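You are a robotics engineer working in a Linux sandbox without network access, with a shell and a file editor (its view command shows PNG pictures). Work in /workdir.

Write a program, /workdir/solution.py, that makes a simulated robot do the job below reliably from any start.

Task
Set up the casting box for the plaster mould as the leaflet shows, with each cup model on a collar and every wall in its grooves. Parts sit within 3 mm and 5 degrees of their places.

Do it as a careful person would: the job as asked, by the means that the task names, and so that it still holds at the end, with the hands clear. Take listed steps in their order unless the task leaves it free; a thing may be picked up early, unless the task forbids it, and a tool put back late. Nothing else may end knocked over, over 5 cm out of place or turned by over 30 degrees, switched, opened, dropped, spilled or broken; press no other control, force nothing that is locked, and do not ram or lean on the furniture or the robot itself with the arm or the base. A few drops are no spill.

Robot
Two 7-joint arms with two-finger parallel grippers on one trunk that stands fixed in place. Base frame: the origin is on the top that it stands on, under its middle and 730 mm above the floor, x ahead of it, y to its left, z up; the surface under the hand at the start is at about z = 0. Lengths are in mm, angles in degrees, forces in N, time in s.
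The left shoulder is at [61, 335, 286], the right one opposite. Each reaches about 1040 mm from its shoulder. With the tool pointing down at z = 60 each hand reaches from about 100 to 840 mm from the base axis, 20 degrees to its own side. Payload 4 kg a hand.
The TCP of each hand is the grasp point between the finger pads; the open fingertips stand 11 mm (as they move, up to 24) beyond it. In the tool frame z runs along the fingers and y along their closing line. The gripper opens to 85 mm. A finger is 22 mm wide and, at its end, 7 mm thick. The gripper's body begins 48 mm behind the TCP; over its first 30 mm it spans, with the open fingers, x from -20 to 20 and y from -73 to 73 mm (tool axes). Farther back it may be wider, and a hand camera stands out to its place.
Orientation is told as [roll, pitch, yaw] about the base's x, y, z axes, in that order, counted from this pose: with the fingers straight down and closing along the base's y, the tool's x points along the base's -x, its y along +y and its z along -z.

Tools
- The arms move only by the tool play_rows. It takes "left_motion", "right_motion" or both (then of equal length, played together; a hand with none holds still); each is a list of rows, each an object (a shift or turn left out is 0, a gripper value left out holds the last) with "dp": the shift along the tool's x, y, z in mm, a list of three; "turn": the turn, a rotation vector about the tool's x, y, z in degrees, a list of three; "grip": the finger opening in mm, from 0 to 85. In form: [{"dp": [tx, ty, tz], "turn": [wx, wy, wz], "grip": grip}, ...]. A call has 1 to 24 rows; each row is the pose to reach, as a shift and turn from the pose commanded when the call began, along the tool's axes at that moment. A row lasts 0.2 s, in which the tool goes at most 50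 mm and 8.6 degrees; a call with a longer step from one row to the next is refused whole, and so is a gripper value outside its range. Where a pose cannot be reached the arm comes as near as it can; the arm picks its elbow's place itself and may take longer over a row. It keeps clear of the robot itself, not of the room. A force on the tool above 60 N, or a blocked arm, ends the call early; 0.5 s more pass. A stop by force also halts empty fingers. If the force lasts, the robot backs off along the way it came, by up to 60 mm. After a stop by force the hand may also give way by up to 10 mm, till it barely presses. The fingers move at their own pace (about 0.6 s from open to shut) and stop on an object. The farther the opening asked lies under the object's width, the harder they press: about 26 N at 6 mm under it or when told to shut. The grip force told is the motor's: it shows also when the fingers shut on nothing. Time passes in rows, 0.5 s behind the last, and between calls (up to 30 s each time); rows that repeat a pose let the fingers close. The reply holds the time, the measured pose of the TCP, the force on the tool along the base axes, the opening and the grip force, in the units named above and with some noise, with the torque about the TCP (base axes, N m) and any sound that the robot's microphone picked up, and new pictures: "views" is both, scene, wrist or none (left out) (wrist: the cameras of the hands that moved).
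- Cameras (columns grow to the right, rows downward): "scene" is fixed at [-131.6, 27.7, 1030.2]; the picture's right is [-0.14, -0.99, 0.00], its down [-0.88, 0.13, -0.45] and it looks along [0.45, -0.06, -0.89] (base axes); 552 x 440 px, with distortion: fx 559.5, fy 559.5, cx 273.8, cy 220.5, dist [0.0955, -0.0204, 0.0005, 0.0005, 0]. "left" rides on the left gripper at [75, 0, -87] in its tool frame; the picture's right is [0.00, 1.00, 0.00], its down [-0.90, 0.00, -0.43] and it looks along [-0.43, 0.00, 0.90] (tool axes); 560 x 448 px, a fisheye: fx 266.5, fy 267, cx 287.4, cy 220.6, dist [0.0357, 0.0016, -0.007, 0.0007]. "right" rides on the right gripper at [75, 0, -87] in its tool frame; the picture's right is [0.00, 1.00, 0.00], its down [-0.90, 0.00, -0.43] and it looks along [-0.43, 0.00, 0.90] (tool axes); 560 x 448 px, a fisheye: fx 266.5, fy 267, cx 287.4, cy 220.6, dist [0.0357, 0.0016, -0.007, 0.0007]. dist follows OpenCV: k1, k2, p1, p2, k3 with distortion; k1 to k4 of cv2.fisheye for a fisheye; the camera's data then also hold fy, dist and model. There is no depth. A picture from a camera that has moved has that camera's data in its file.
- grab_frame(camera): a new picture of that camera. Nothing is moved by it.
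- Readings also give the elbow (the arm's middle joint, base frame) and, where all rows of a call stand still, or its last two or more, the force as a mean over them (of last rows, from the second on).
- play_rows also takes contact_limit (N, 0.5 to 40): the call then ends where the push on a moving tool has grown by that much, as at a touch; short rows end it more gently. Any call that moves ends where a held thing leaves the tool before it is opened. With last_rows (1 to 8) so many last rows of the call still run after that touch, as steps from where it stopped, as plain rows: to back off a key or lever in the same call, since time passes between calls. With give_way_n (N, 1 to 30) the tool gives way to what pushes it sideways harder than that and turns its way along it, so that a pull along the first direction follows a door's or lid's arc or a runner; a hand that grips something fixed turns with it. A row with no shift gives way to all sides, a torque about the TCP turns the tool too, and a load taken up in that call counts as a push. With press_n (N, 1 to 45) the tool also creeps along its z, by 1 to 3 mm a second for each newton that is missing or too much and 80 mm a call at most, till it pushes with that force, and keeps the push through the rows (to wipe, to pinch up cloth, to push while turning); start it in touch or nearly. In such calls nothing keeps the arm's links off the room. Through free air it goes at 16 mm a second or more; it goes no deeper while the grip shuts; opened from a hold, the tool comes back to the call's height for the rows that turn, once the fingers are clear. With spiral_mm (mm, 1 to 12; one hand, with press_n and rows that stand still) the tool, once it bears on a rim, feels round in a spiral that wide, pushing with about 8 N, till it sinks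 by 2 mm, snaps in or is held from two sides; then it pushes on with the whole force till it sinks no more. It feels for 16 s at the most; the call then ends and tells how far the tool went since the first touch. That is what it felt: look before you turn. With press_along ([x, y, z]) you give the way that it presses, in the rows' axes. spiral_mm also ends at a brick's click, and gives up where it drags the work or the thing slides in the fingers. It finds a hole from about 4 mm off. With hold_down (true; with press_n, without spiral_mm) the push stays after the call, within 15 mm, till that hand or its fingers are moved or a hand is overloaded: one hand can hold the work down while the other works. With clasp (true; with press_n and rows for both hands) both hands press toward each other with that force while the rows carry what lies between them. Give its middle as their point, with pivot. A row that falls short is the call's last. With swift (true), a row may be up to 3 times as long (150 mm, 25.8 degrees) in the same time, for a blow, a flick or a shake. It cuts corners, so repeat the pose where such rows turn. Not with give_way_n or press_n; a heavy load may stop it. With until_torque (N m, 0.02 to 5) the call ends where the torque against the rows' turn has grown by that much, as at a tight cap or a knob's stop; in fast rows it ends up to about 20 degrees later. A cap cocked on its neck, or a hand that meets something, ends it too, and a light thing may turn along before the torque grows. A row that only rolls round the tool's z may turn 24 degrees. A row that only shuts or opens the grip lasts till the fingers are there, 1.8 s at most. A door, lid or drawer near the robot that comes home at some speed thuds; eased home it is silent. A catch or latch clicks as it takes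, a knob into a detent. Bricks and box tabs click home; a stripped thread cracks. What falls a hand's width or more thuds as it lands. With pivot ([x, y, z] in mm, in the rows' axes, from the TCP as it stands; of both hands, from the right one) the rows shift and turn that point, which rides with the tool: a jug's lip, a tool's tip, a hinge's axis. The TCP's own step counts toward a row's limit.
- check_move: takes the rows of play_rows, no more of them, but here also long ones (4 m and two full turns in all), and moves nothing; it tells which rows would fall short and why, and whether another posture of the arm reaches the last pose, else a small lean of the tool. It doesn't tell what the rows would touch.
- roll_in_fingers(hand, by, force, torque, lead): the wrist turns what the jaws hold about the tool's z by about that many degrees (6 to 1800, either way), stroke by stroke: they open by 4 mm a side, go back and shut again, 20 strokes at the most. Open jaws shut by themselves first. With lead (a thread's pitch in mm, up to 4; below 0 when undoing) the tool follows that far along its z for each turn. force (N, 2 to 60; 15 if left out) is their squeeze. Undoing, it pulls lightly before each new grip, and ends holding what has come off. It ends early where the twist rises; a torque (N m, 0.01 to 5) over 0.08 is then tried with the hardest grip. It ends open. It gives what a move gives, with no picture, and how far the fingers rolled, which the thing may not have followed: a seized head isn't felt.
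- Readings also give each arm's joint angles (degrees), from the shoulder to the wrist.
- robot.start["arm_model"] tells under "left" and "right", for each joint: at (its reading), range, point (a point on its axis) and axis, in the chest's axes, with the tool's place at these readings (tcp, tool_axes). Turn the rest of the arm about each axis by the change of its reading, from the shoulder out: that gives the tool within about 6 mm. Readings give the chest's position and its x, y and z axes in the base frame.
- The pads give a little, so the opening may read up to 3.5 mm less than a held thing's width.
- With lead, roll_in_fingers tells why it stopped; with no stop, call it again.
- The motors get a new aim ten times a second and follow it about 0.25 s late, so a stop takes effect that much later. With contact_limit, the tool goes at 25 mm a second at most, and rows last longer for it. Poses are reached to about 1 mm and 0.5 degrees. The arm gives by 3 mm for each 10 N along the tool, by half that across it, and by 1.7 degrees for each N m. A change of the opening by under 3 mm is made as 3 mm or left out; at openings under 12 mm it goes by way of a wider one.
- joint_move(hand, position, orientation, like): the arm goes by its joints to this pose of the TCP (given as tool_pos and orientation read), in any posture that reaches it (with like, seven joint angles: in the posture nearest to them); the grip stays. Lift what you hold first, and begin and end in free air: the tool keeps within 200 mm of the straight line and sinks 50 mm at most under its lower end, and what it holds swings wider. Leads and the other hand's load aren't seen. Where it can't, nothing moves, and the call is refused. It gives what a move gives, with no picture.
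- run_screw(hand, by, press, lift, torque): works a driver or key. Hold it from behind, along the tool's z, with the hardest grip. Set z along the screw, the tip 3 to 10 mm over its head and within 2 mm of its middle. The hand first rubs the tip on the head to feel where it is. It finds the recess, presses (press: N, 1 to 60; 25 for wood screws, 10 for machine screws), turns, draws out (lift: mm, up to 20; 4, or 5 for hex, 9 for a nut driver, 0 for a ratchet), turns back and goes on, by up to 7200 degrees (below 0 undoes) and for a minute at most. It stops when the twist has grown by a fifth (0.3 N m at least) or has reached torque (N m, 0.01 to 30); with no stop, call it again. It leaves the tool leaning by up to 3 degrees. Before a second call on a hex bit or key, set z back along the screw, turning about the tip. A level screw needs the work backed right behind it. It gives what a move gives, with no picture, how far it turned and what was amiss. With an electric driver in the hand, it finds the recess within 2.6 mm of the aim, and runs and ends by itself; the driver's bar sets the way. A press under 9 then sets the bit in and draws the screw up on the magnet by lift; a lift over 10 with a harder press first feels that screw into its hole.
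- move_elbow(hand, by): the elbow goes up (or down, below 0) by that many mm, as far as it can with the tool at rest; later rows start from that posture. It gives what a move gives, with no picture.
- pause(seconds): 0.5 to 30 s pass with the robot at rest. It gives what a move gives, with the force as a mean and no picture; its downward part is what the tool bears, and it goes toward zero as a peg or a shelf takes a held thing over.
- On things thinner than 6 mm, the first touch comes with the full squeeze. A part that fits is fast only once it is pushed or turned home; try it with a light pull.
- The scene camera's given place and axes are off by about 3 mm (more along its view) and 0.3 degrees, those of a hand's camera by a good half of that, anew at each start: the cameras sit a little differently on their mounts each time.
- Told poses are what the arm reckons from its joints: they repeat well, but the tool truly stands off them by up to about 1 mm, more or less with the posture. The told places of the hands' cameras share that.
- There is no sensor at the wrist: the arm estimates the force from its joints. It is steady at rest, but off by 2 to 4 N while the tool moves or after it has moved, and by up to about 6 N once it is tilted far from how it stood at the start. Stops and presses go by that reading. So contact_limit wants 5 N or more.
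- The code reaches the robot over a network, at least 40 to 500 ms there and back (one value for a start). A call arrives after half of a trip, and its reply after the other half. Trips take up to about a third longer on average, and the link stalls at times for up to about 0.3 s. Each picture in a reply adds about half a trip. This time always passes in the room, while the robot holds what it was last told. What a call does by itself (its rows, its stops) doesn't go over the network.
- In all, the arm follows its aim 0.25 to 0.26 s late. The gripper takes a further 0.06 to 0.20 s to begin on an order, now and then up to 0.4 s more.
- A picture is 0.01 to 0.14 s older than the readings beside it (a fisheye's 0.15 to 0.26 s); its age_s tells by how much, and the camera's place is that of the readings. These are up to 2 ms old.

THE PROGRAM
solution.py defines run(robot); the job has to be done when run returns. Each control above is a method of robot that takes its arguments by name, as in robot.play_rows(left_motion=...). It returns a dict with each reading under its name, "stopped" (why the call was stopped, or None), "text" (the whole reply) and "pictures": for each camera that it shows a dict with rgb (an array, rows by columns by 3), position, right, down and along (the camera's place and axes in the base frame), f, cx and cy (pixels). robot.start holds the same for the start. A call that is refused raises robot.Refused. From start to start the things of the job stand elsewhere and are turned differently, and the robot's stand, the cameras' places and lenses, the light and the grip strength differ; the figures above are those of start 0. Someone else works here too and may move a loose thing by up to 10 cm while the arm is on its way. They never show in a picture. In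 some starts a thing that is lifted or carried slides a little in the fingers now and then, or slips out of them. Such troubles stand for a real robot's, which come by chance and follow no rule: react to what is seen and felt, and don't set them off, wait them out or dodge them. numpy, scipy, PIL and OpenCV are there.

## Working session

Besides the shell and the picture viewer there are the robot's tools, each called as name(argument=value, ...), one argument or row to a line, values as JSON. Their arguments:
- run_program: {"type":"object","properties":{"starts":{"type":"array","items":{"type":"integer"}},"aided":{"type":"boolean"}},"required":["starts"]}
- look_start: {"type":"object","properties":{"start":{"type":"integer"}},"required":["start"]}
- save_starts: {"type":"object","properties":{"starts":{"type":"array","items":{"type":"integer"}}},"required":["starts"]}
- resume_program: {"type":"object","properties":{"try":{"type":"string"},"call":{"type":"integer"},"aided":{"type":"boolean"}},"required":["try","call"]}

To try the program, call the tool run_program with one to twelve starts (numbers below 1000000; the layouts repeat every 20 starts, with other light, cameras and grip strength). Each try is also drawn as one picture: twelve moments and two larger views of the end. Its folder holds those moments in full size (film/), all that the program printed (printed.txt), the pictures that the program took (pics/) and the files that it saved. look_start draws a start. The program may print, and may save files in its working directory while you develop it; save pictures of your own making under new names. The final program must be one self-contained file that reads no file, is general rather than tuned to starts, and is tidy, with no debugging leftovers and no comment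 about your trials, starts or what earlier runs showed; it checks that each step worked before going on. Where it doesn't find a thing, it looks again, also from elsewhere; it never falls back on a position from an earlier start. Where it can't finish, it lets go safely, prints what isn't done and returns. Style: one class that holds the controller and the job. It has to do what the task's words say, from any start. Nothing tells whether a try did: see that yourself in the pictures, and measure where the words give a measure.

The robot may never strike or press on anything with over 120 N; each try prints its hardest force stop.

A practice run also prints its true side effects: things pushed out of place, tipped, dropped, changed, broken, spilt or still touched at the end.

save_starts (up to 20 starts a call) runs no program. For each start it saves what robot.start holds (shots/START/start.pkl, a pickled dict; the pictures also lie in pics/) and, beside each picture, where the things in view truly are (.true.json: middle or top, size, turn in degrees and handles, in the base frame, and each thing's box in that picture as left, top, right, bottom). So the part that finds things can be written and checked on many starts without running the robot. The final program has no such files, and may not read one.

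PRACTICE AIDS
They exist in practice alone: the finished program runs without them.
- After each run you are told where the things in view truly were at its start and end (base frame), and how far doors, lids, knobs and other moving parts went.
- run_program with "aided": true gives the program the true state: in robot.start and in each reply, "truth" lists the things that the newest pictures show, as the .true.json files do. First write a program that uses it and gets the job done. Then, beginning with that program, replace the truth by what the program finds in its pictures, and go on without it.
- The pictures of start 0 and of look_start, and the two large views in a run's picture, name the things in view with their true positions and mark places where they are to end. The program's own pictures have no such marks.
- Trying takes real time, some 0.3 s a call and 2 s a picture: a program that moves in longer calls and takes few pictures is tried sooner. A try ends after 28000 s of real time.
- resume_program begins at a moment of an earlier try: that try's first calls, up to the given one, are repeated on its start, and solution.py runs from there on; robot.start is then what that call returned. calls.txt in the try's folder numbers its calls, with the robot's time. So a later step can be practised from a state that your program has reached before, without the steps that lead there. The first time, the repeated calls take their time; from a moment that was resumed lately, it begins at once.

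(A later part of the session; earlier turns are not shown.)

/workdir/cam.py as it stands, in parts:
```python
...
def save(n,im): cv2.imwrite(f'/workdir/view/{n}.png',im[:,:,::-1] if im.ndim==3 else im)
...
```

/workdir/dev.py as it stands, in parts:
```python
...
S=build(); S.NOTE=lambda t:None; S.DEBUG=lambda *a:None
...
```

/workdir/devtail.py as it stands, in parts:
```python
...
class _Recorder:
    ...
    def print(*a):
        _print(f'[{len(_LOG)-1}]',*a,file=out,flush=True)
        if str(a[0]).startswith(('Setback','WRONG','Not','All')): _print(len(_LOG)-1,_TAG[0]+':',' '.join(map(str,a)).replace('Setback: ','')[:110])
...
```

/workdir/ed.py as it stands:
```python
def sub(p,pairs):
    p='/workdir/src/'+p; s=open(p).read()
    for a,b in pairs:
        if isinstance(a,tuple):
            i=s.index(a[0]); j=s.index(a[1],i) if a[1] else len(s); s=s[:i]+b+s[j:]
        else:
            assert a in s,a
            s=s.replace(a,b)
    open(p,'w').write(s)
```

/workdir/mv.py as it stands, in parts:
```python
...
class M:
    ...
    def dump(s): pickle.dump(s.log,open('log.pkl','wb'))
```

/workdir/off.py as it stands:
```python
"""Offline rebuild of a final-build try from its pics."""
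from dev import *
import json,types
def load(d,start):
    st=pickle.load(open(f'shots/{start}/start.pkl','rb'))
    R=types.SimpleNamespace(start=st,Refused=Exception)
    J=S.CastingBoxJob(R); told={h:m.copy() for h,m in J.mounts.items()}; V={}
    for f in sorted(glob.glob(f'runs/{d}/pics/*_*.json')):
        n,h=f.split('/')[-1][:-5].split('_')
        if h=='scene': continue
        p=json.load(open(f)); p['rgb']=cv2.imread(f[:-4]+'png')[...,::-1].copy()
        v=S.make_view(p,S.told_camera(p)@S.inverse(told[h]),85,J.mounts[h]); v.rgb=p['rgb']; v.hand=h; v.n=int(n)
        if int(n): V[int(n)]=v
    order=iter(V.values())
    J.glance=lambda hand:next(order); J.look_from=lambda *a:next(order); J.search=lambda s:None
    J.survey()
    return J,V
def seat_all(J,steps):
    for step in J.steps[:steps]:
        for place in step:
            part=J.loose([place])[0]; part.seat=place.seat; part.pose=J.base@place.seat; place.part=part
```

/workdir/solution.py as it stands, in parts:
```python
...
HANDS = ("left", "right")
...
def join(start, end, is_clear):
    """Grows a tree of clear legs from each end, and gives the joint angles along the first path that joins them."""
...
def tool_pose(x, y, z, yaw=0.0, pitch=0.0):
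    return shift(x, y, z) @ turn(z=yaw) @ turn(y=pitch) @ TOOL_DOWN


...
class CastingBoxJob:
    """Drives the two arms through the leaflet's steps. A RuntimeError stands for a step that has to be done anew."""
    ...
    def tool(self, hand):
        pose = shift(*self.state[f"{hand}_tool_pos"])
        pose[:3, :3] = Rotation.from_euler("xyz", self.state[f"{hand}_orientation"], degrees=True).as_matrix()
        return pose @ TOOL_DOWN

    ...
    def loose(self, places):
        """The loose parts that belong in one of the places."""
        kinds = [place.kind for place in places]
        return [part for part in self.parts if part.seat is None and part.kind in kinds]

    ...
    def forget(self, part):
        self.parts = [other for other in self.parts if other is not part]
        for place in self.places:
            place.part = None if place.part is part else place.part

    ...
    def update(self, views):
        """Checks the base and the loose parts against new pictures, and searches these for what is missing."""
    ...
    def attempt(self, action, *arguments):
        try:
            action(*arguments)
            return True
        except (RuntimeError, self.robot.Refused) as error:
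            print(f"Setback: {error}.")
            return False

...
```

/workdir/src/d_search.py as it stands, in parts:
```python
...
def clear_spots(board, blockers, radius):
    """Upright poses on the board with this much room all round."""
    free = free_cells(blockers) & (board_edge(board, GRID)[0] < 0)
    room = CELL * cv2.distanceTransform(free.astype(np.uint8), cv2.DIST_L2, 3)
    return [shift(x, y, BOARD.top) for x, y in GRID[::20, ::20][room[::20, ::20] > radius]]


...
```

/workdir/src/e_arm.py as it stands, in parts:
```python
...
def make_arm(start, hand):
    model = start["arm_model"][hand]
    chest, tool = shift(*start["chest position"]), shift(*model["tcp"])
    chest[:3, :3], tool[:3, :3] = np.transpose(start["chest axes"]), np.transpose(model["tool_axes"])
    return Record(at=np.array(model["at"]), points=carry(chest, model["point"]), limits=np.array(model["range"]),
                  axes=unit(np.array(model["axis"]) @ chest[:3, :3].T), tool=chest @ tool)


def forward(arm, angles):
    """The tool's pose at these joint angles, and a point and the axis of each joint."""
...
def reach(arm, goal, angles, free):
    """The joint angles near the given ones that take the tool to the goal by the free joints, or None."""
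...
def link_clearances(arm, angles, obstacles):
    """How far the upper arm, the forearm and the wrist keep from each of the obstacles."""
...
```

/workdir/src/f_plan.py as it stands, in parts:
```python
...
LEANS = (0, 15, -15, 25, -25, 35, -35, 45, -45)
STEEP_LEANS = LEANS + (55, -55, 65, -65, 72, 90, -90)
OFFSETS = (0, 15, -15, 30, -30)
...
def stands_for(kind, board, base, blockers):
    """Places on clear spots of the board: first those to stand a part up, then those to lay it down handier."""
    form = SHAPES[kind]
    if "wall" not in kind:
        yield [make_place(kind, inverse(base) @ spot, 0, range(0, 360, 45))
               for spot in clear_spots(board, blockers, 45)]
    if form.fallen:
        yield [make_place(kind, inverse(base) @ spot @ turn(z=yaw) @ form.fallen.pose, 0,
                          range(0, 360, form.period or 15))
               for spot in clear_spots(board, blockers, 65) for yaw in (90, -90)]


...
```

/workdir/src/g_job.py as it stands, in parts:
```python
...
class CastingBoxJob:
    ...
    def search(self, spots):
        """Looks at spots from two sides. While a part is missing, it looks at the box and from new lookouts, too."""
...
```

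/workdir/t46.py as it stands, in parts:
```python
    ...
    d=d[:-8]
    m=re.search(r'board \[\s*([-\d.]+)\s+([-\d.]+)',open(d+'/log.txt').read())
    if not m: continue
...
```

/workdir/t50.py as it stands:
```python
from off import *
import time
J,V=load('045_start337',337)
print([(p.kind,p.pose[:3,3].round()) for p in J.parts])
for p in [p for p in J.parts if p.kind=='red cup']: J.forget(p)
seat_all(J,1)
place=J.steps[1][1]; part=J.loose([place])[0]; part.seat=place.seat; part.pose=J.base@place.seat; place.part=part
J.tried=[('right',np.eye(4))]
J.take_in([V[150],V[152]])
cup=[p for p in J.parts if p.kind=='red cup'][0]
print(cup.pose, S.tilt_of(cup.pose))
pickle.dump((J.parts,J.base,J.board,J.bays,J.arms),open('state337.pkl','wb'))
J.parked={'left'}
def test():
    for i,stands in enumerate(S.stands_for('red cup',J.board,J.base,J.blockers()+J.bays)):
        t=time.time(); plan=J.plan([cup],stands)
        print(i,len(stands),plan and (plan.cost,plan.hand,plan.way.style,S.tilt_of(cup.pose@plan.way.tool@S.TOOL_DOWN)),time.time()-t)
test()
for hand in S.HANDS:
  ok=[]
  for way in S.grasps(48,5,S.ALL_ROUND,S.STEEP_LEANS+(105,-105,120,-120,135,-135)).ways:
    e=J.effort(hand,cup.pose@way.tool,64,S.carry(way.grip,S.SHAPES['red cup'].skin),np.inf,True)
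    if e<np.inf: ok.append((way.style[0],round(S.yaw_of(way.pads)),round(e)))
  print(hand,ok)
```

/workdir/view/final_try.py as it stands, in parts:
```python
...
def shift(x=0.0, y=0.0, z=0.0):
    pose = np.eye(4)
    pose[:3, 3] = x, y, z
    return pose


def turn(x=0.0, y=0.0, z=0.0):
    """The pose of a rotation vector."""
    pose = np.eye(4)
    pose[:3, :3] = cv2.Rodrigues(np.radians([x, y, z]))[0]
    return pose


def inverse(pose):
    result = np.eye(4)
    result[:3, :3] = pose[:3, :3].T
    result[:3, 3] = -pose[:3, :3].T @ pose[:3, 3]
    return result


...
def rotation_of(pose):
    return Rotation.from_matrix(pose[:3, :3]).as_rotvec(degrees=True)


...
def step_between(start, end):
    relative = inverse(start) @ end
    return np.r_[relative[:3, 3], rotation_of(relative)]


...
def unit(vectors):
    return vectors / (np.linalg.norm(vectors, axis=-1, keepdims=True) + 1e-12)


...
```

View /workdir/view/a.png

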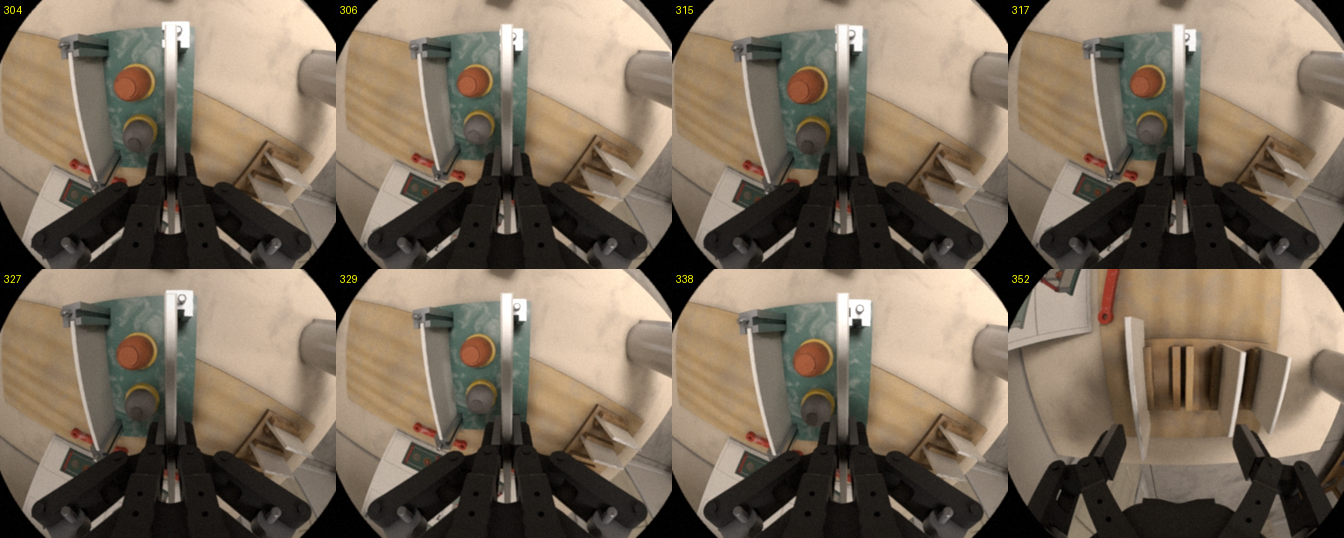

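```bash
cd /workdir && python - <<'EOF'
from ed import sub
sub('f_plan.py',[
("STEEP_LEANS = LEANS + (55, -55, 65, -65, 72, 90, -90)","STEEP_LEANS = LEANS + (55, -55, 65, -65, 72, 90, -90, 105, -105, 120, -120, 135, -135)"),
("for spot in clear_spots(board, blockers, 65) for yaw in (90, -90)]","for spot in clear_spots(board, blockers, form.solids[0].radius + 12) for yaw in (90, -90)]"),
])
EOF
python t50.py | tail -4; cat mk.sh; cat devtail.py; cat showlog.py | head -40
```

```text
0 9 None 1.668858528137207
1 18 (np.float64(108.09293566246343), 'right', (-120, 0, 0), np.float64(28.963294494773386)) 2.3239541053771973
left [(-120, 15, 39), (-120, 30, 9), (-120, 15, 39), (-120, 30, 9), (135, -150, 28), (135, -150, 28)]
right [(120, 180, 29), (-120, 0, 24), (120, 180, 29), (-120, 0, 24), (135, 180, 32), (135, -150, 58), (-135, 0, 54), (135, 180, 32), (135, -150, 58), (-135, 0, 54)]
#!/bin/bash
cd /workdir; cat src/*.py devtail.py > solution.py; python -c "import ast;ast.parse(open('solution.py').read())" && wc -l solution.py


import pickle as _pickle, time as _time, traceback as _tb
_LOG=[]; _TAG=['']
def NOTE(tag): _TAG[0]=tag
def DEBUG(*a): print(*a)
class _Recorder:
    def __init__(s,robot):
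        s._r=robot; s.start=robot.start; s.Refused=robot.Refused; _LOG.append(dict(robot.start,tag='start',call=('start',{})))
    def __getattr__(s,name):
        def call(**kw):
            try: r=getattr(s._r,name)(**kw)
            except s.Refused as e:
                _LOG.append(dict(pictures={},refused=str(e),tag=_TAG[0],call=(name,kw))); raise
            _LOG.append(dict(r,tag=_TAG[0],call=(name,kw))); return r
        return call
_run=run
def run(robot):
    np.set_printoptions(precision=2,suppress=True,linewidth=200)
    t,c=_time.time(),_time.process_time()
    global print
    out=open('log.txt','w'); import builtins; _print=builtins.print
    def print(*a):
        _print(f'[{len(_LOG)-1}]',*a,file=out,flush=True)
        if str(a[0]).startswith(('Setback','WRONG','Not','All')): _print(len(_LOG)-1,_TAG[0]+':',' '.join(map(str,a)).replace('Setback: ','')[:110])
    try: _run(_Recorder(robot))
    except Exception as e: _tb.print_exc(file=out); _print('FAILED',len(_LOG)-1,_TAG[0],repr(e)[:200])
    finally:
        out.close(); _pickle.dump(_LOG,open('log.pkl','wb'))
        _print('real',round(_time.time()-t),'cpu',round(_time.process_time()-c),'calls',len(_LOG),'pics',sum(len(l.get('pictures',{})) for l in _LOG))
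import sys,pickle,cv2,numpy as np
d=sys.argv[1]; L=pickle.load(open(d+'/log.pkl','rb'))
ims=[(i,c,p['rgb']) for i,l in enumerate(L) for c,p in l['pictures'].items()]
if len(sys.argv)>2: ims=ims[int(sys.argv[2]):int(sys.argv[3])]
out=[]
for i,c,im in ims:
    b=np.zeros((448,560,3),np.uint8); b[:im.shape[0],:im.shape[1]]=im[:,:,::-1]; cv2.putText(b,f'{i} {c}',(3,20),0,0.7,(0,255,255),2); out.append(b)
n=2 if len(out)<=4 else 3
while len(out)%n: out.append(out[0]*0)
cv2.imwrite('/workdir/view/a.png',np.vstack([np.hstack(out[i:i+n]) for i in range(0,len(out),n)]))
```

```bash
cd /workdir && ./mk.sh && grep -n "DEBUG\|NOTE" src/*.py | cut -c1-190
```

```text
1759 solution.py
src/d_search.py:210:    DEBUG("stray", kind, [(carry(f.pose, form.middle).round(), round(tilt_of(f.pose)), round(f.support, 2), f.count) for f in fits if f])
src/d_search.py:225:    DEBUG("stains", rear, front)
src/g_job.py:235:        DEBUG("base", step_between(self.base, found.pose), round(found.support, 2), found.count)
src/g_job.py:276:                DEBUG("found", kind, found.pose[:3, 3], round(tilt_of(found.pose)), round(found.support, 2))
src/g_job.py:290:                DEBUG("gone", part.kind, part.pose[:3, 3], round(found.support, 2), found.count)
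src/g_job.py:299:        NOTE("survey")
src/g_job.py:314:        DEBUG("board", self.board[:3, 3], yaw_of(self.board), "base", self.base[:3, 3], yaw_of(self.base))
src/g_job.py:321:        NOTE("search")
src/g_job.py:396:                    DEBUG("other", part.kind, part.pose[:3, 3], round(found.support, 2), found.count)
src/g_job.py:404:            DEBUG("part", *([step_between(part.pose, found.pose), round(found.support, 2), found.count] if found else []))
src/g_job.py:417:        NOTE("approach " + part.kind)
src/g_job.py:436:        NOTE("grip " + part.kind)
src/g_job.py:438:        DEBUG("grip", step_between(inverse(grasp), grip), self.opening(hand))
src/g_job.py:459:        DEBUG("held", step_between(held.grip @ held.pads, found.pose @ held.pads), round(near.support, 2), round(far.support, 2))
src/g_job.py:496:            DEBUG("lower", step_between(seat, self.tool(held.hand) @ held.grip), self.state["stopped"], self.state[f"{held.hand}_wrist_force"])
src/g_job.py:511:        NOTE("carry " + held.kind)
src/g_job.py:529:            NOTE("hover " + held.kind)
src/g_job.py:538:            NOTE("lower " + held.kind)
src/g_job.py:558:        NOTE("release " + place.kind)
src/g_job.py:569:        NOTE("put back")
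src/g_job.py:608:        DEBUG("seat", place.kind, step_between(place.seat, found.pose), round(found.support, 2), found.count)
src/g_job.py:626:        NOTE("check")
src/g_job.py:630:            DEBUG("WRONG?", [place.kind for place in amiss])
src/g_job.py:639:                    DEBUG("WRONG", place.kind, state)
src/g_job.py:674:            DEBUG(plan.part.kind, plan.hand, plan.part.pose[:3, 3], plan.way.style, round(180 - tilt_of(plan.part.pose @ plan.way.tool)), "cost", round(plan.cost), self.stat
src/g_job.py:689:        NOTE("recover")
```

run_program(
  starts=[337,333],
)

```text
start 337: the program ran to its end; ended at 990 s after 366 calls; force stops 0; side effects: none; picture: runs/047_start337/film.png
truly, at the start (base frame, mm): casting base middle [310.0, 15.0, 36.0], turned 104.0 degrees; model collar middle [265.0, -201.0, 19.0], turned 88.0 degrees; cup model middle [192.0, -375.0, 33.0], turned 180.0 degrees; model collar middle [218.0, -294.0, 19.0], turned -149.0 degrees; cup model middle [371.0, -349.0, 32.0], turned -73.0 degrees; corner post middle [349.0, -194.0, 68.0], turned -98.0 degrees; corner post middle [349.0, -279.0, 68.0], turned -93.0 degrees; corner post middle [434.0, -194.0, 68.0], turned 2.0 degrees; corner post middle [434.0, -279.0, 68.0], turned 7.0 degrees; long wall middle [437.0, 291.0, 66.0], turned -90.0 degrees; long wall middle [377.0, 291.0, 66.0], turned -90.0 degrees; short wall middle [317.0, 291.0, 66.0], turned -90.0 degrees; short wall middle [257.0, 292.0, 66.0], turned -90.0 degrees; tie bar middle [466.0, 111.0, 19.0], turned -92.0 degrees; tie bar middle [465.0, -69.0, 19.0], turned -88.0 degrees; wall holder middle [347.0, 291.0, 28.0], turned -90.0 degrees
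truly, at the end (base frame, mm): casting base middle [310.0, 15.0, 36.0], turned 104.0 degrees; model collar middle [300.0, 55.0, 39.0], turned 102.0 degrees; cup model middle [320.0, -24.0, 72.0], turned -46.0 degrees; model collar middle [320.0, -24.0, 39.0], turned -147.0 degrees; cup model middle [300.0, 55.0, 66.0], turned -29.0 degrees; corner post middle [392.0, -65.0, 77.0], turned 104.0 degrees; corner post middle [344.0, 125.0, 77.0], turned -166.0 degrees; corner post middle [228.0, 95.0, 77.0], turned -76.0 degrees; corner post middle [276.0, -94.0, 77.0], turned 14.0 degrees; long wall middle [369.0, 30.0, 74.0], turned -76.0 degrees; long wall middle [252.0, 0.0, 74.0], turned -76.0 degrees; short wall middle [286.0, 110.0, 74.0], turned 14.0 degrees; short wall middle [334.0, -80.0, 74.0], turned 14.0 degrees; tie bar middle [335.0, -81.0, 124.0], turned 14.0 degrees; tie bar middle [286.0, 112.0, 124.0], turned 14.0 degrees; blue t-shirt middle [328.0, -576.0, 32.0], its own corners (two of the hem, then the upper outer ends) [[249.0, -580.0, 1.0], [321.0, -572.0, 1.0], [378.0, -674.0, 1.0], [274.0, -499.0, 1.0]], the middle of its top edge [412.0, -598.0, 5.0], 20% lying open
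366 check: All parts are in their places.
real 771 cpu 182 calls 367 pics 126

start 333: the program ran to its end; ended at 911 s after 358 calls; force stops 0; side effects: none; picture: runs/047_start333/film.png
truly, at the start (base frame, mm): casting base middle [268.0, 43.0, 35.0], turned 23.0 degrees; model collar middle [277.0, -137.0, 19.0], turned -69.0 degrees; cup model middle [161.0, -237.0, 26.0], turned -176.0 degrees; model collar middle [280.0, -285.0, 19.0], turned 89.0 degrees; cup model middle [481.0, -310.0, 32.0], turned -174.0 degrees; corner post middle [350.0, -130.0, 68.0], turned -98.0 degrees; corner post middle [350.0, -215.0, 68.0], turned -93.0 degrees; corner post middle [435.0, -130.0, 68.0], turned 2.0 degrees; corner post middle [435.0, -215.0, 68.0], turned 7.0 degrees; long wall middle [435.0, 355.0, 66.0], turned -90.0 degrees; long wall middle [375.0, 355.0, 66.0], turned -90.0 degrees; short wall middle [315.0, 355.0, 66.0], turned -90.0 degrees; short wall middle [255.0, 355.0, 66.0], turned -90.0 degrees; tie bar middle [482.0, 194.0, 19.0], turned -101.0 degrees; tie bar middle [465.0, -5.0, 19.0], turned -88.0 degrees; wall holder middle [345.0, 355.0, 28.0], turned -90.0 degrees
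truly, at the end (base frame, mm): casting base middle [268.0, 43.0, 35.0], turned 23.0 degrees; model collar middle [305.0, 60.0, 39.0], turned 44.0 degrees; cup model middle [230.0, 27.0, 70.0], turned -167.0 degrees; model collar middle [230.0, 26.0, 37.0], turned 127.0 degrees; cup model middle [305.0, 60.0, 66.0], turned 164.0 degrees; corner post middle [333.0, 137.0, 77.0], turned -157.0 degrees; corner post middle [380.0, 27.0, 77.0], turned 113.0 degrees; corner post middle [201.0, -51.0, 74.0], turned 23.0 degrees; corner post middle [153.0, 59.0, 74.0], turned -66.0 degrees; long wall middle [243.0, 98.0, 73.0], turned -156.0 degrees; long wall middle [291.0, -12.0, 74.0], turned -156.0 degrees; short wall middle [356.0, 82.0, 75.0], turned -67.0 degrees; short wall middle [177.0, 5.0, 72.0], turned 114.0 degrees; tie bar middle [175.0, 3.0, 121.0], turned -67.0 degrees; tie bar middle [357.0, 82.0, 124.0], turned -66.0 degrees; blue t-shirt middle [328.0, -526.0, 32.0], its own corners (two of the hem, then the upper outer ends) [[249.0, -530.0, 1.0], [321.0, -522.0, 1.0], [377.0, -624.0, 1.0], [273.0, -449.0, 1.0]], the middle of its top edge [412.0, -548.0, 5.0], 20% lying open
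358 check: All parts are in their places.
real 718 cpu 177 calls 359 pics 124
```

```bash
cd /workdir && cat > mkr337.py <<'EOF'
from off import *
import base64,zlib
J,V=load('045_start337',337)
for p in [p for p in J.parts if p.kind=='red cup']: J.forget(p)
seat_all(J,1)
place=J.steps[1][1]; part=J.loose([place])[0]; part.seat=place.seat; part.pose=J.base@place.seat; place.part=part
J.tried=[('right',S.tool_pose(200,-374,30))]; J.parked={'left'}; J.active='right'
d={k:v for k,v in J.__dict__.items() if k in ('arms','mounts','steps','places','board','base','held','parts','bays','tried','snags','parked','active')}
blob=base64.b64encode(zlib.compress(pickle.dumps(d))).decode()
tail=f'''
_BLOB="{blob}"
def _init(self,robot):
    import base64,zlib
    self.__dict__.update(_pickle.loads(zlib.decompress(base64.b64decode(_BLOB))))
    self.robot=robot; self.state=robot.start; self.detours=cycle((-45,45,0))
    self.aims={{hand:self.tool(hand) for hand in HANDS}}
    self.attempt(self.recover)
CastingBoxJob.__init__=_init
'''
src=''.join(open(f).read() for f in sorted(glob.glob('src/*.py')))+open('devtail.py').read()+tail
open('solution.py','w').write(src); print(len(blob))
EOF
python mkr337.py
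```

```text
4672
```

resume_program(
  try="045_start337",
  call=121,
)

```text
start 337: the program ran to its end; ended at 1941 s after 453 calls; force stops 0; side effects: none; picture: runs/048_start337/film.png
truly, at the start (base frame, mm): casting base middle [310.0, 15.0, 36.0], turned 104.0 degrees; model collar middle [265.0, -201.0, 19.0], turned 88.0 degrees; cup model middle [192.0, -375.0, 33.0], turned 180.0 degrees; model collar middle [218.0, -294.0, 19.0], turned -149.0 degrees; cup model middle [371.0, -349.0, 32.0], turned -73.0 degrees; corner post middle [349.0, -194.0, 68.0], turned -98.0 degrees; corner post middle [349.0, -279.0, 68.0], turned -93.0 degrees; corner post middle [434.0, -194.0, 68.0], turned 2.0 degrees; corner post middle [434.0, -279.0, 68.0], turned 7.0 degrees; long wall middle [437.0, 291.0, 66.0], turned -90.0 degrees; long wall middle [377.0, 291.0, 66.0], turned -90.0 degrees; short wall middle [317.0, 291.0, 66.0], turned -90.0 degrees; short wall middle [257.0, 292.0, 66.0], turned -90.0 degrees; tie bar middle [466.0, 111.0, 19.0], turned -92.0 degrees; tie bar middle [465.0, -69.0, 19.0], turned -88.0 degrees; wall holder middle [347.0, 291.0, 28.0], turned -90.0 degrees
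truly, at the end (base frame, mm): casting base middle [310.0, 15.0, 36.0], turned 104.0 degrees; model collar middle [300.0, 55.0, 39.0], turned 103.0 degrees; cup model middle [320.0, -24.0, 72.0], turned -69.0 degrees; model collar middle [320.0, -24.0, 39.0], turned -150.0 degrees; cup model middle [300.0, 55.0, 66.0], turned 156.0 degrees; corner post middle [344.0, 125.0, 77.0], turned -166.0 degrees; corner post middle [393.0, -65.0, 77.0], turned 105.0 degrees; corner post middle [228.0, 96.0, 77.0], turned -76.0 degrees; corner post middle [276.0, -94.0, 77.0], turned 14.0 degrees; long wall middle [368.0, 31.0, 74.0], turned -76.0 degrees; long wall middle [252.0, 1.0, 74.0], turned -76.0 degrees; short wall middle [286.0, 110.0, 74.0], turned 14.0 degrees; short wall middle [334.0, -80.0, 74.0], turned 14.0 degrees; tie bar middle [335.0, -81.0, 124.0], turned 14.0 degrees; tie bar middle [286.0, 112.0, 124.0], turned 14.0 degrees; blue t-shirt middle [328.0, -576.0, 32.0], its own corners (two of the hem, then the upper outer ends) [[249.0, -580.0, 1.0], [321.0, -572.0, 1.0], [378.0, -674.0, 1.0], [274.0, -499.0, 1.0]], the middle of its top edge [412.0, -598.0, 5.0], 20% lying open
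14 grip red cup: the red cup has to be gripped anew.
40 grip red cup: the red cup has to be gripped anew.
98 carry post: the right hand fell short: its way is barred.
146 carry post: the post has slipped out of the fingers.
209 carry post: the post has slipped out of the fingers.
224 grip post: the post has to be gripped anew.
385 carry tie bar: the tie bar has slipped out of the fingers.
396 approach tie bar: the tie bar is not where it was.
453 check: All parts are in their places.
real 1393 cpu 425 calls 454 pics 144
```

```bash
cd /workdir && cat > lg.py <<'EOF'
from dev import *
d,a,b=sys.argv[1],int(sys.argv[2]),int(sys.argv[3])
L=pickle.load(open(f'runs/{d}/log.pkl','rb'))
for n in range(a,b+1):
    l=L[n]; name,kw=l['call']; h=kw.get('hand') or ('left' if 'left_motion' in kw else 'right')
    if h+'_tool_pos' in l:
        print(n,l['tag'],name,h[0],np.array(l[h+'_tool_pos']),np.array(l[h+'_orientation']).round(),'F',np.array(l[h+'_wrist_force']),'J',np.array(l[h+'_joint angles']).round(),l['stopped'], np.round(kw['position']) if 'position' in kw else '')
    else: print(n,name,l.get('text',l.get('refused'))[:200])
EOF
python lg.py 048_start337 92 102; python - <<'EOF'
import pickle
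L=pickle.load(open('/workdir/runs/048_start337/log.pkl','rb'))
print(L[98]['text'][:900]); print(L[98]['call'])
EOF
```

```text
92 grip post play_rows r [ 349.1 -278.6  123.5] [  0.   0. -93.] F [ 0.4 -1.4 -2. ] J [  9.  16.  -0. 130.  -0.  34.  77.] None 
93 grip post play_rows r [ 349.  -278.8  240.2] [  0.   0. -93.] F [ 0.5 -0.2 -1.8] J [  9.   3.  -1. 117.  -0.  60.  77.] None 
94 carry post play_rows r [ 349.  -278.8  239.4] [  0.   0. -93.] F [ 0.7 -0.1 -0.8] J [  9.   3.  -1. 117.  -0.  60.  77.] None 
95 carry post play_rows r [ 348.5 -278.7  256.6] [  0.   0. -93.] F [ 0.3 -1.1 -2.2] J [  9.   2.  -1. 115.  -0.  63.  77.] None 
96 carry post joint_move r [ 303.7 -260.1  260.7] [  1.  -8. -69.] F [ 0.8  0.  -0.6] J [ 16.  -4.  -9. 121.   8.  64.  82.] None [ 304. -260.  261.]
97 carry post joint_move r [ 364.1 -101.6  278.8] [  -0.   -4. -113.] F [ 0.9 -0.3 -0.4] J [33. 15. -6. 95.  4. 74. 26.] stopped (right hand): the arm was blocked (forearm on something outside); the commanded pose is now the measured one [342. 125. 256.]
98 carry post joint_move r [ 304.  -260.3  261. ] [  1.  -8. -70.] F [ 0.2  1.3 -0.5] J [ 21.  -5.  -4. 121.   9.  64.  81.] None [ 304. -260.  261.]
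99 put back joint_move r [ 349.5 -279.5  256.6] [  0.   0. -94.] F [-1.  -1.8 -1.8] J [ 13.   1.   4. 115.  -0.  63.  78.] None [ 349. -280.  256.]
100 put back play_rows r [ 348.8 -279.5  150.2] [  0.   0. -93.] F [-0.6  0.2 -2.2] J [  9.  12.  -0. 128.  -0.  40.  78.] None 
101 put back play_rows r [ 348.7 -279.6  115.2] [  0.   0. -93.] F [ 0.3 -0.8  0. ] J [  9.  17.  -0. 130.  -0.  32.  78.] stopped in row 16 (right hand): the force on the tool changed by as much as was asked; the commanded pose now lies on the row's line, as far along as the tool got 
102 put back play_rows r [ 348.7 -279.6  115.2] [  0.   0. -93.] F [ 0.4 -0.9 -0.3] J [  9.  17.  -0. 130.  -0.  32.  78.] None 
time: 770.5
left_tool_pos: [290.4, 519.8, 190.2]
left_orientation: [-0.2, 0.0, 100.1]
left_wrist_force: [-1.9, 0.0, 1.4]
left_ft_torque: [-0.05, -0.34, -0.05]
left_grip_width: 85.2
left_gripper_force: 0.1
left_joint angles: [-36.4, 7.7, 4.0, 122.5, -0.9, 49.6, 120.8]
left_elbow: [103.1, 368.0, 703.1]
right_tool_pos: [304.0, -260.3, 261.0]
right_orientation: [1.1, -8.4, -69.5]
right_wrist_force: [0.2, 1.3, -0.5]
right_ft_torque: [-0.07, 0.05, -0.04]
right_grip_width: 26.0
right_gripper_force: 22.7
right_joint angles: [21.3, -4.6, -4.3, 120.6, 9.1, 63.9, 81.0]
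right_elbow: [30.0, -347.0, 704.9]
chest position: [0.2, -0.1, 285.9]
chest axes: [[1.0, 0.0, 0.0], [0.0, 1.0, 0.0], [0.0, 0.0, 1.0]]
hardest press of base, trunk or arm so far: 74 N
stops so far: 1
('joint_move', {'hand': 'right', 'position': [303.7, -260.1, 260.7], 'orientation': [1.1000000000000016, -8.300000000000006, -69.2], 'like': [16.2, -4.5, -8.9, 120.6, 8.5, 63.7, 82.0]})
```

```bash
cd /workdir && cat > t51.py <<'EOF'
from dev import *
L=pickle.load(open('runs/048_start337/log.pkl','rb'))
parts,base,board,bays,arms=pickle.load(open('state337.pkl','rb'))
arm=arms['right']; print(board[:3,3])
frame=S.shift(*board[:2,3]); room=[(frame,b) for b in (S.SHELF,*S.BRACKETS,*S.UPRIGHTS,S.SIDE_WALL,S.LEAFLET)]
a=np.array(L[96]['right_joint angles']); b=np.array(L[97]['call'][1]['like']); c=np.array(L[97]['right_joint angles'])
print(a,b,c,(c-a)/(b-a)); print(L[97]['text'][-700:])
for s in np.linspace(0,1,11):
    q=a+s*(b-a); t,p,ax=S.forward(arm,q); print(round(s,1),t[:3,3],p[5],p[3],S.link_clearances(arm,q,room)[:3])
t,p,ax=S.forward(arm,c); print('blocked',t[:3,3],p[5],p[3],S.link_clearances(arm,c,room), ax[5], ax[4])
EOF
python t51.py; grep -l "was blocked" runs/*/calls.txt 2>/dev/null | head; cat jm.py | head -30; ls contacts.pkl
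```

```text
[360.49   3.17  -0.48]
[ 16.2  -4.5  -8.9 120.6   8.5  63.7  82. ] [ 58.38  32.66   0.    71.     0.62  75.92 -44.2 ] [33.3 14.7 -6.4 95.   3.6 74.3 26.2] [0.41 0.52 0.28 0.52 0.62 0.87 0.44]
.0, 122.5, -0.9, 49.6, 120.9]
left_elbow: [103.1, 368.0, 703.1]
right_tool_pos: [364.1, -101.6, 278.8]
right_orientation: [-0.2, -4.4, -113.1]
right_wrist_force: [0.9, -0.3, -0.4]
right_ft_torque: [0.03, 0.03, -0.14]
right_grip_width: 26.0
right_gripper_force: 22.8
right_joint angles: [33.3, 14.7, -6.4, 95.0, 3.6, 74.3, 26.2]
right_elbow: [152.0, -275.9, 692.9]
the right forearm leant on something, up to 84 N
chest position: [0.2, -0.1, 285.9]
chest axes: [[1.0, 0.0001, 0.0], [-0.0001, 1.0, 0.0], [0.0, 0.0, 1.0]]
hardest press of base, trunk or arm so far: 74 N
stops so far: 1
stopped (right hand): the arm was blocked (forearm on something outside); the commanded pose is now the measured one
0.0 [ 303.48 -260.06  260.38] [ 282.64 -220.73  566.67] [  29.17 -344.79  705.3 ] [30. 30. 30.]
0.1 [ 323.82 -228.32  267.28] [ 303.74 -196.08  574.44] [  55.97 -337.48  706.63] [30. 30. 30.]
0.2 [ 341.25 -194.29  272.57] [ 322.46 -168.43  580.41] [  81.4  -326.34  706.17] [30. 30. 30.]
0.3 [ 355.44 -158.18  276.22] [ 338.35 -137.97  584.59] [ 104.97 -311.6   703.93] [30. 30. 30.]
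0.4 [ 366.11 -120.27  278.23] [ 350.98 -104.97  586.98] [ 126.18 -293.57  699.92] [21.67 30.   30.  ]
0.5 [372.97 -80.87 278.59] [359.94 -69.76 587.62] [ 144.6  -272.58  694.15] [13.12 30.   30.  ]
0.6 [375.75 -40.33 277.31] [364.85 -32.72 586.52] [ 159.86 -249.07  686.66] [ 8.96 30.   30.  ]
0.7 [374.24   0.94 274.41] [365.4    5.71 583.75] [ 171.63 -223.48  677.47] [ 9.48 30.   30.  ]
0.8 [368.23  42.53 269.94] [361.29  45.03 579.35] [ 179.66 -196.33  666.61] [15.24 30.   30.  ]
0.9 [357.57  83.95 263.93] [352.31  84.7  573.38] [ 183.77 -168.13  654.15] [25.81 30.   30.  ]
1.0 [342.17 124.7  256.43] [338.32 124.15 565.91] [ 183.84 -139.46  640.13] [30. 30. 30.]
blocked [ 364.4  -101.24  279.16] [374.29 -80.55 587.81] [ 151.91 -276.31  693.09] [ 0.07 30.   30.   30.   30.   30.   30.  ] [-0.65  0.76 -0.03] [-0.72 -0.61  0.34]
K={}
def jm(m,h,p,R,j3=0):
    q=K[h].ik(np.array(p,float),R,j3)
    o=Rot.from_matrix(R@R0).as_euler('xyz',degrees=True)
    try: m.last=m.r.joint_move(hand=h,position=list(map(float,p)),orientation=list(map(float,o)),like=list(map(float,q)))
    except m.r.Refused as e: print('REFUSED',p,q,e); m.dump(); raise SystemExit
    m.cmd[h]=(np.array(p,float),R)
    extra=[l for l in m.last['text'].split('\n') if not l.startswith(('left_','right_','chest','time','left j','right j'))]
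    if extra: print(p,extra)
    if m.last['stopped']: m.dump(); raise SystemExit
def shot(m,h,tag):
    m.last=m.r.pause(seconds=0.5); r=dict(m.last); r['pictures']=m.r.grab_frame(camera=h)['pictures']; r['tag']=tag; m.log.append(r)
def begin(robot):
    np.set_printoptions(precision=1,suppress=True)
    m=M(robot)
    for h in ('left','right'):
        K[h]=Kin(robot.start,h)
        p=m.cmd[h][0].copy(); p[0]-=70; m.go(h,p)
    jm(m,'left',[300,500,200],rpy(0,0,60))
    jm(m,'right',[300,-200,230],rpy(0,0,0))
    return m
contacts.pkl
```

```bash
cd /workdir && cat > t52.py <<'EOF'
import pickle,glob,numpy as np,os
np.set_printoptions(precision=2,suppress=True,linewidth=200)
out=[]
for f in sorted(glob.glob('runs/*/log.pkl')):
    try: L=pickle.load(open(f,'rb'))
    except Exception as e: continue
    if not isinstance(L,list) or not L or 'call' not in L[-1]: continue
    last={}
    for n,l in enumerate(L):
        if 'call' in l and l['call'][0]=='joint_move' and 'stopped' in l:
            kw=l['call'][1]; h=kw['hand']
            if h in last and 'like' in kw:
                out.append(dict(f=f,n=n,h=h,a=np.array(last[h][0]),ta=last[h][1],b=np.array(kw['like']),c=np.array(l[h+'_joint angles']),stopped=l['stopped'],goal=(kw['position'],kw['orientation']),tool=(l[h+'_tool_pos'],l[h+'_orientation']),text=[t for t in l['text'].split('\n') if not t.startswith(('left_','right_','chest','time'))],arm=(L[0].get('arm_model'),L[0].get('chest position'),L[0].get('chest axes'))))
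        for h in ('left','right'):
            if h+'_joint angles' in l: last[h]=(l[h+'_joint angles'],(l[h+'_tool_pos'],l[h+'_orientation']))
    del L
pickle.dump(out,open('jms.pkl','wb'))
print(len(out))
for o in out:
    if o['stopped']:
        print(o['f'][5:-8],o['n'],o['h'][0],'d',(o['b']-o['a']).round(),'share',(o['c']-o['a'])/(o['b']-o['a']+1e-6),o['stopped'][20:60])
EOF
time python t52.py 2>&1 | tail -50 | cut -c1-220
```

```text
6212
015_start35 3 r d [-14. -47.  60.  55. -45. -31. -32.] share [0.41 0.21 0.42 0.41 0.41 0.41 0.39] : the arm was blocked; the commanded pos
027_start2 132 r d [-34.  26.  30. -22.  28.  19.  68.] share [0.99 0.98 0.92 0.97 1.02 0.96 0.99] : the arm was blocked (forearm on someth
029_start14 37 r d [-45.  14.   9.   4. -18.   7. -32.] share [0.93 0.93 0.97 0.9  0.95 0.99 0.98] : the arm was blocked (forearm on someth
048_start337 97 r d [  42.   37.    9.  -50.   -8.   12. -126.] share [0.41 0.52 0.28 0.52 0.62 0.87 0.44] : the arm was blocked (forearm on someth
048_start337 146 r d [ 33.  15.  18. -11.   0.  29. 104.] share [-0.01 -0.03  0.01 -0.04 -4.31 -0.01  0.03] : the held thing left the tool; the comm
048_start337 209 r d [  52.    4.  -17.   -8.   23.   -8. -109.] share [ 0.24 -1.33  0.7  -0.42  0.12  1.75  0.37] : the held thing left the tool; the comm
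048_start337 385 l d [30.  4.  3. -6. -1.  2. 47.] share [0.1  0.06 0.46 0.08 0.74 0.08 0.1 ]  the held thing left the tool; the comma
real	0m11.197s
user	0m2.714s
sys	0m5.090s
```

```bash
cd /workdir && cat > t53.py <<'EOF'
from dev import *
out=pickle.load(open('jms.pkl','rb'))
from collections import Counter
print(Counter(t[:50] for o in out for t in o['text'] if not t.startswith(('hardest','stops so'))).most_common(12))
def T(p): 
    t=S.shift(*p[0]); t[:3,:3]=S.Rotation.from_euler('xyz',p[1],degrees=True).as_matrix(); return t@S.TOOL_DOWN
for o in out:
    if o['stopped'] and '048' in o['f']:
        arm=S.make_arm({'arm_model':o['arm'][0],'chest position':o['arm'][1],'chest axes':o['arm'][2]},o['h'])
        print(o['n'],'from',o['ta'],'to',np.round(o['goal'][0]),np.round(o['goal'][1]),'at',o['tool']); print('  ',o['a'],o['b'],o['c'])
        t=T(o['tool']); ss=np.linspace(0,1,201)
        d=[np.linalg.norm(S.forward(arm,o['a']+s*(o['b']-o['a']))[0][:3,3]-t[:3,3]) for s in ss]; s=ss[np.argmin(d)]
        print('   joint line',s,S.step_between(S.forward(arm,o['a']+s*(o['b']-o['a']))[0],t), S.forward(arm,o['a']+s*(o['b']-o['a']))[0][:3,3]-t[:3,3])
        A,B=T(o['ta']),T(o['goal']); r=S.rotation_of(S.inverse(A)@B); rc=S.rotation_of(S.inverse(A)@t); print('   rot',r,rc,rc/r)
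        w=lambda q:S.forward(arm,q)[1][5]
        print('   wrist',w(o['a']),w(o['b']),w(o['c']), 'line',w(o['a']+s*(o['b']-o['a'])))
EOF
python t53.py
```

```text
[('head pan, tilt: [0.6, 63.3]', 68), ('stopped (right hand): the arm was blocked (forearm', 3), ('heard: thud', 3), ('stopped (right hand): the held thing left the tool', 2), ('the right forearm leant on something, up to 73 N', 1), ('stopped (right hand): the arm was blocked; the com', 1), ('the right forearm leant on something, up to 12 N', 1), ('the right forearm leant on something, up to 65 N', 1), ('the right forearm leant on something, up to 11 N', 1), ('the right forearm leant on something, up to 18 N', 1), ('the right forearm leant on something, up to 13 N', 1), ('the right forearm leant on something, up to 5 N', 1)]
97 from ([303.7, -260.1, 260.7], [1.1, -8.3, -69.2]) to [342. 125. 256.] [   0.    1. -166.] at ([364.1, -101.6, 278.8], [-0.2, -4.4, -113.1])
   [ 16.2  -4.5  -8.9 120.6   8.5  63.7  82. ] [ 58.38  32.66   0.    71.     0.62  75.92 -44.2 ] [33.3 14.7 -6.4 95.   3.6 74.3 26.2]
   joint line 0.445 [-0.98 -5.58 -0.51  3.64 -3.1   0.39] [ 5.54 -1.25 -0.2 ]
   rot [ 7.1   5.75 96.39] [ 6.09  3.37 43.67] [0.86 0.58 0.45]
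   wrist [ 282.55 -220.84  566.67] [338.37 124.02 565.91] [374.25 -80.7  587.81] line [355.45 -89.52 587.48]
146 from ([348.7, -278.1, 240.4], [0.2, 0.1, 86.5]) to [ 265. -231.  257.] [   7.  -31. -157.] at ([347.0, -277.8, 241.3], [0.0, -0.7, 88.8])
   [  12.2    2.9    2.3  116.9   -0.1   60.5 -103.3] [ 45.6   17.49  20.31 105.71   0.09  89.27   0.56] [  11.7    2.4    2.5  117.3   -0.9   60.2 -100. ]
   joint line 0.01 [ 0.5   0.75 -1.07  0.58 -0.87 -1.05] [ 0.76  0.47 -1.08]
   rot [ -35.82  -12.81 -115.02] [ 0.19 -0.8  -2.3 ] [-0.01  0.06  0.02]
   wrist [ 350.03 -277.74  549.92] [ 397.9  -134.79  519.43] [ 347.35 -281.87  550.57] line [ 350.87 -276.71  549.7 ]
209 from ([298.9, -267.5, 260.6], [-14.4, -2.7, -119.1]) to [227. -19. 276.] [  10.    9. -151.] at ([298.8, -166.4, 262.3], [-2.8, 2.7, -134.7])
   [ 11.9   4.8   5.7 112.7  -6.7  76.   56.8] [ 63.42   8.79 -11.18 104.83  16.05  68.39 -52.46] [ 24.3  -0.5  -6.1 116.   -3.9  62.7  16.6]
   joint line 0.47000000000000003 [-0.05  0.68 -0.46  5.35 11.11 -0.23] [-0.49  0.45 -0.49]
   rot [-25.32  12.52  31.71] [-11.52   7.65  14.65] [0.46 0.61 0.46]
   wrist [ 373.05 -292.45  560.1 ] [160.61   4.39 577.02] [ 299.91 -187.7   571.34] line [ 320.44 -124.41  567.71]
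385 from ([465.4, 110.6, 179.2], [-0.1, -0.1, 87.8]) to [335. -81. 179.] [-0. -0. 14.] at ([458.5, 92.9, 179.5], [-0.1, 0.1, 81.6])
   [26.5 27.8 -2.6 94.8  1.7 57.3 62.4] [ 56.29  31.4    0.    88.42   0.36  59.79 109.35] [29.6 28.  -1.4 94.3  0.7 57.5 67.1]
   joint line 0.09 [-0.67  0.57  0.21 -0.13  0.24 -0.34] [ 0.46 -0.75  0.21]
   rot [ 0.48 -0.04 73.59] [0.   0.21 6.2 ] [ 0.   -4.86  0.08]
   wrist [465.32 110.77 489.2 ] [332.33 -79.98 488.8 ] [458.39  93.58 489.68] line [457.8   91.74 489.2 ]
```

```bash
cd /workdir && cat > t54.py <<'EOF'
from dev import *
import re,os
out=pickle.load(open('jms.pkl','rb'))
boards={}
def board_of(f):
    if f not in boards:
        t=f.replace('log.pkl','log.txt'); m=os.path.exists(t) and re.search(r'board \[\s*([-\d.]+)\s+([-\d.]+)',open(t).read())
        boards[f]=m and (float(m[1]),float(m[2]))
    return (360.5,3.2) if '048_' in f else boards[f]
def levelled(arm,a,b,s):
    q=a+s*(b-a); A,B,T=(S.forward(arm,x)[0] for x in (a,b,q))
    up=S.unit((1-s)*A[2,:3]+s*B[2,:3]); c=np.cross(up,T[2,:3]); ang=np.degrees(np.arcsin(min(1,np.linalg.norm(c))))
    return T@S.turn(*(S.unit(c)*ang)),ang
res=[]
for o in out:
    run=int(o['f'][5:8]); b=board_of(o['f'])
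    if run<23 or not b or o['arm'][0] is None: continue
    arm=S.make_arm({'arm_model':o['arm'][0],'chest position':o['arm'][1],'chest axes':o['arm'][2]},o['h'])
    room=[(S.shift(*b),x) for x in (S.SHELF,*S.BRACKETS,*S.UPRIGHTS,S.SIDE_WALL,S.LEAFLET)]
    dev=levelled(arm,o['a'],o['b'],.5)[1]
    lean=[t for t in o['text'] if 'leant' in t]
    lin=lev=30
    if dev>0.7 or lean:
        for s in np.linspace(0,1,9):
            q=o['a']+s*(o['b']-o['a']); lin=min(lin,S.link_clearances(arm,q,room).min())
            q2=S.reach(arm,levelled(arm,o['a'],o['b'],s)[0],q,list(range(7)))
            if q2 is not None: lev=min(lev,S.link_clearances(arm,q2,room).min())
    res.append((o['f'],o['n'],dev,lin,lev,lean))
pickle.dump(res,open('t54.pkl','wb'))
print(len(res),np.percentile([r[2] for r in res],[50,75,90,97,99]))
cache={}
for f,n,dev,lin,lev,lean in res:
    if lean or lev<3:
        if f not in cache: cache={f:[(l['tag'],) for l in pickle.load(open(f,'rb'))]}
        print(f[5:-8],n,cache[f][n][0],'dev %.1f lin %.0f lev %.0f'%(dev,lin,lev),lean)
EOF
time python t54.py 2>&1 | tail -70 | cut -c1-170
```

```text
5166 [ 0.17  0.89  5.67 13.8  21.75]
023_start35 3 survey dev 4.6 lin -19 lev -19 []
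023_start35 5 survey dev 1.9 lin -32 lev -32 []
024_start35 3 survey dev 4.6 lin -19 lev -19 []
024_start35 5 survey dev 1.9 lin -32 lev -32 []
024_start46 3 survey dev 3.4 lin -53 lev -53 []
024_start46 4 survey dev 9.7 lin -12 lev -19 []
024_start46 6 survey dev 3.2 lin -7 lev -7 []
024_start53 6 survey dev 4.9 lin 1 lev 1 []
024_start56 3 survey dev 1.4 lin -7 lev -7 []
026_start53 6 survey dev 4.9 lin 1 lev 1 []
026_start62 6 survey dev 4.4 lin -6 lev -6 []
027_start0 3 survey dev 3.5 lin -18 lev -18 []
027_start0 220 approach post dev 8.8 lin -35 lev -35 []
027_start2 132 approach grey cup dev 4.0 lin -45 lev -45 ['the right forearm leant on something, up to 65 N']
027_start2 133 approach grey cup dev 3.8 lin -41 lev -41 ['the right forearm leant on something, up to 11 N']
027_start2 169 approach grey cup dev 10.4 lin 1 lev 1 []
027_start2 506 approach post dev 26.6 lin 27 lev -26 []
027_start2 510 search dev 22.7 lin 24 lev -31 []
027_start2 728 approach post dev 15.1 lin 21 lev -16 []
027_start2 731 search dev 15.4 lin 18 lev -44 []
027_start6 6 survey dev 3.2 lin -7 lev -7 []
029_start10 306 put back dev 29.9 lin 11 lev -0 []
029_start10 385 search dev 25.1 lin 10 lev -1 []
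029_start14 37 grip post dev 4.5 lin -47 lev -47 ['the right forearm leant on something, up to 18 N']
029_start14 38 grip post dev 4.1 lin -29 lev -29 ['the right forearm leant on something, up to 13 N']
031_start125 147 carry post dev 3.9 lin 13 lev 2 []
031_start126 5 survey dev 3.1 lin -8 lev -8 []
031_start131 132 carry post dev 4.1 lin 11 lev 3 []
031_start131 241 carry long wall dev 5.2 lin 13 lev 1 []
031_start215 3 survey dev 4.6 lin -17 lev -17 []
031_start215 5 survey dev 1.9 lin -33 lev -33 []
033_start241 5 survey dev 0.7 lin 3 lev 3 []
033_start256 3 survey dev 1.3 lin -1 lev -1 []
033_start260 3 survey dev 2.1 lin 10 lev 2 []
040_start9 5 survey dev 2.2 lin 2 lev 2 []
041_start0 3 survey dev 3.5 lin -18 lev -18 []
041_start0 268 recover dev 10.3 lin -31 lev -31 ['the right forearm leant on something, up to 5 N']
048_start337 97 carry post dev 4.0 lin 9 lev -5 ['the right forearm leant on something, up to 84 N']
048_start337 98 carry post dev 1.5 lin 0 lev 0 []
real	1m31.802s
user	1m9.391s
sys	0m2.029s
```

```bash
cd /workdir && python - <<'EOF'
from PIL import Image, ImageDraw
import json
fs=['264','267','293','294','304','306','315','327']
im=Image.new('RGB',(8*168,900))
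for i,f in enumerate(fs):
    p=Image.open(f'runs/045_start333/pics/{f}_left.png').convert('RGB').crop((258,20,322,448)).resize((168,900),Image.BICUBIC); ImageDraw.Draw(p).text((4,4),f,fill=(255,0,0)); im.paste(p,(i*168,0))
im.save('view/a.png')
for f in ['264','267','268','279','282','283','285','289','293','294','304','306','315','317','327','329','338','365','369','372','373']:
    j=json.load(open(f'runs/045_start333/pics/{f}_left.json')); print(f,[round(x,1) for x in j['position']],[round(x,3) for x in j['along']],[round(x,3) for x in j['right']])
EOF
sed -n '236,256p' runs/045_start333/calls.txt | awk '{printf "%s:%s:%s ", $1,$2,substr($4,1,5)}'
```

```text
264 [375.2, 281.1, 317.1] [0.007, 0.426, -0.905] [-1.0, -0.003, -0.009]
267 [218.0, -40.4, 317.0] [0.413, 0.17, -0.895] [-0.402, 0.916, -0.012]
268 [218.0, -40.5, 298.3] [0.412, 0.17, -0.895] [-0.402, 0.916, -0.011]
279 [220.2, -40.8, 252.8] [0.407, 0.167, -0.898] [-0.396, 0.918, -0.008]
282 [431.7, 281.1, 263.1] [0.024, 0.429, -0.903] [-1.0, -0.004, -0.029]
283 [431.9, 281.0, 248.5] [0.024, 0.429, -0.903] [-1.0, -0.004, -0.028]
285 [434.6, 280.7, 188.4] [0.01, 0.428, -0.904] [-1.0, -0.004, -0.013]
289 [435.5, 280.4, 317.1] [0.002, 0.427, -0.904] [-1.0, -0.004, -0.004]
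293 [174.6, 71.5, 330.1] [0.406, 0.14, -0.903] [-0.396, 0.918, -0.035]
294 [174.5, 71.5, 310.0] [0.406, 0.141, -0.903] [-0.396, 0.918, -0.035]
304 [175.4, 70.7, 280.8] [0.409, 0.139, -0.902] [-0.395, 0.918, -0.038]
306 [174.7, 71.3, 310.7] [0.404, 0.138, -0.904] [-0.396, 0.918, -0.037]
315 [172.2, 68.6, 280.5] [0.409, 0.137, -0.902] [-0.396, 0.917, -0.041]
317 [174.6, 70.5, 310.8] [0.404, 0.136, -0.905] [-0.397, 0.917, -0.04]
327 [177.1, 67.6, 280.5] [0.408, 0.139, -0.902] [-0.395, 0.918, -0.037]
329 [175.0, 66.9, 311.0] [0.405, 0.138, -0.904] [-0.396, 0.918, -0.037]
338 [171.0, 59.5, 280.8] [0.406, 0.136, -0.903] [-0.396, 0.918, -0.04]
365 [429.4, 434.0, 188.1] [0.025, -0.432, -0.902] [0.999, -0.012, 0.033]
369 [429.7, 434.1, 317.4] [0.021, -0.433, -0.901] [1.0, -0.01, 0.028]
372 [310.1, 127.7, 319.0] [-0.384, -0.172, -0.907] [0.393, -0.92, 0.008]
373 [309.9, 128.3, 298.8] [-0.384, -0.172, -0.907] [0.392, -0.92, 0.008]
236:672.2:play_ 237:673.7:play_ 238:674.9:play_ 239:680.2:play_ 240:682.2:play_ 241:683.9:play_ 242:685.6:play_ 243:689.8:joint 244:690.1:check 245:691.2:play_ 246:693.1:play_ 247:694.5:play_ 248:697.8:play_ 249:699.3:play_ 250:700.9:play_ 251:702.4:play_ 252:703.5:play_ 253:704.9:play_ 254:708.2:joint 255:708.5:check 256:709.6:play_ 
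```

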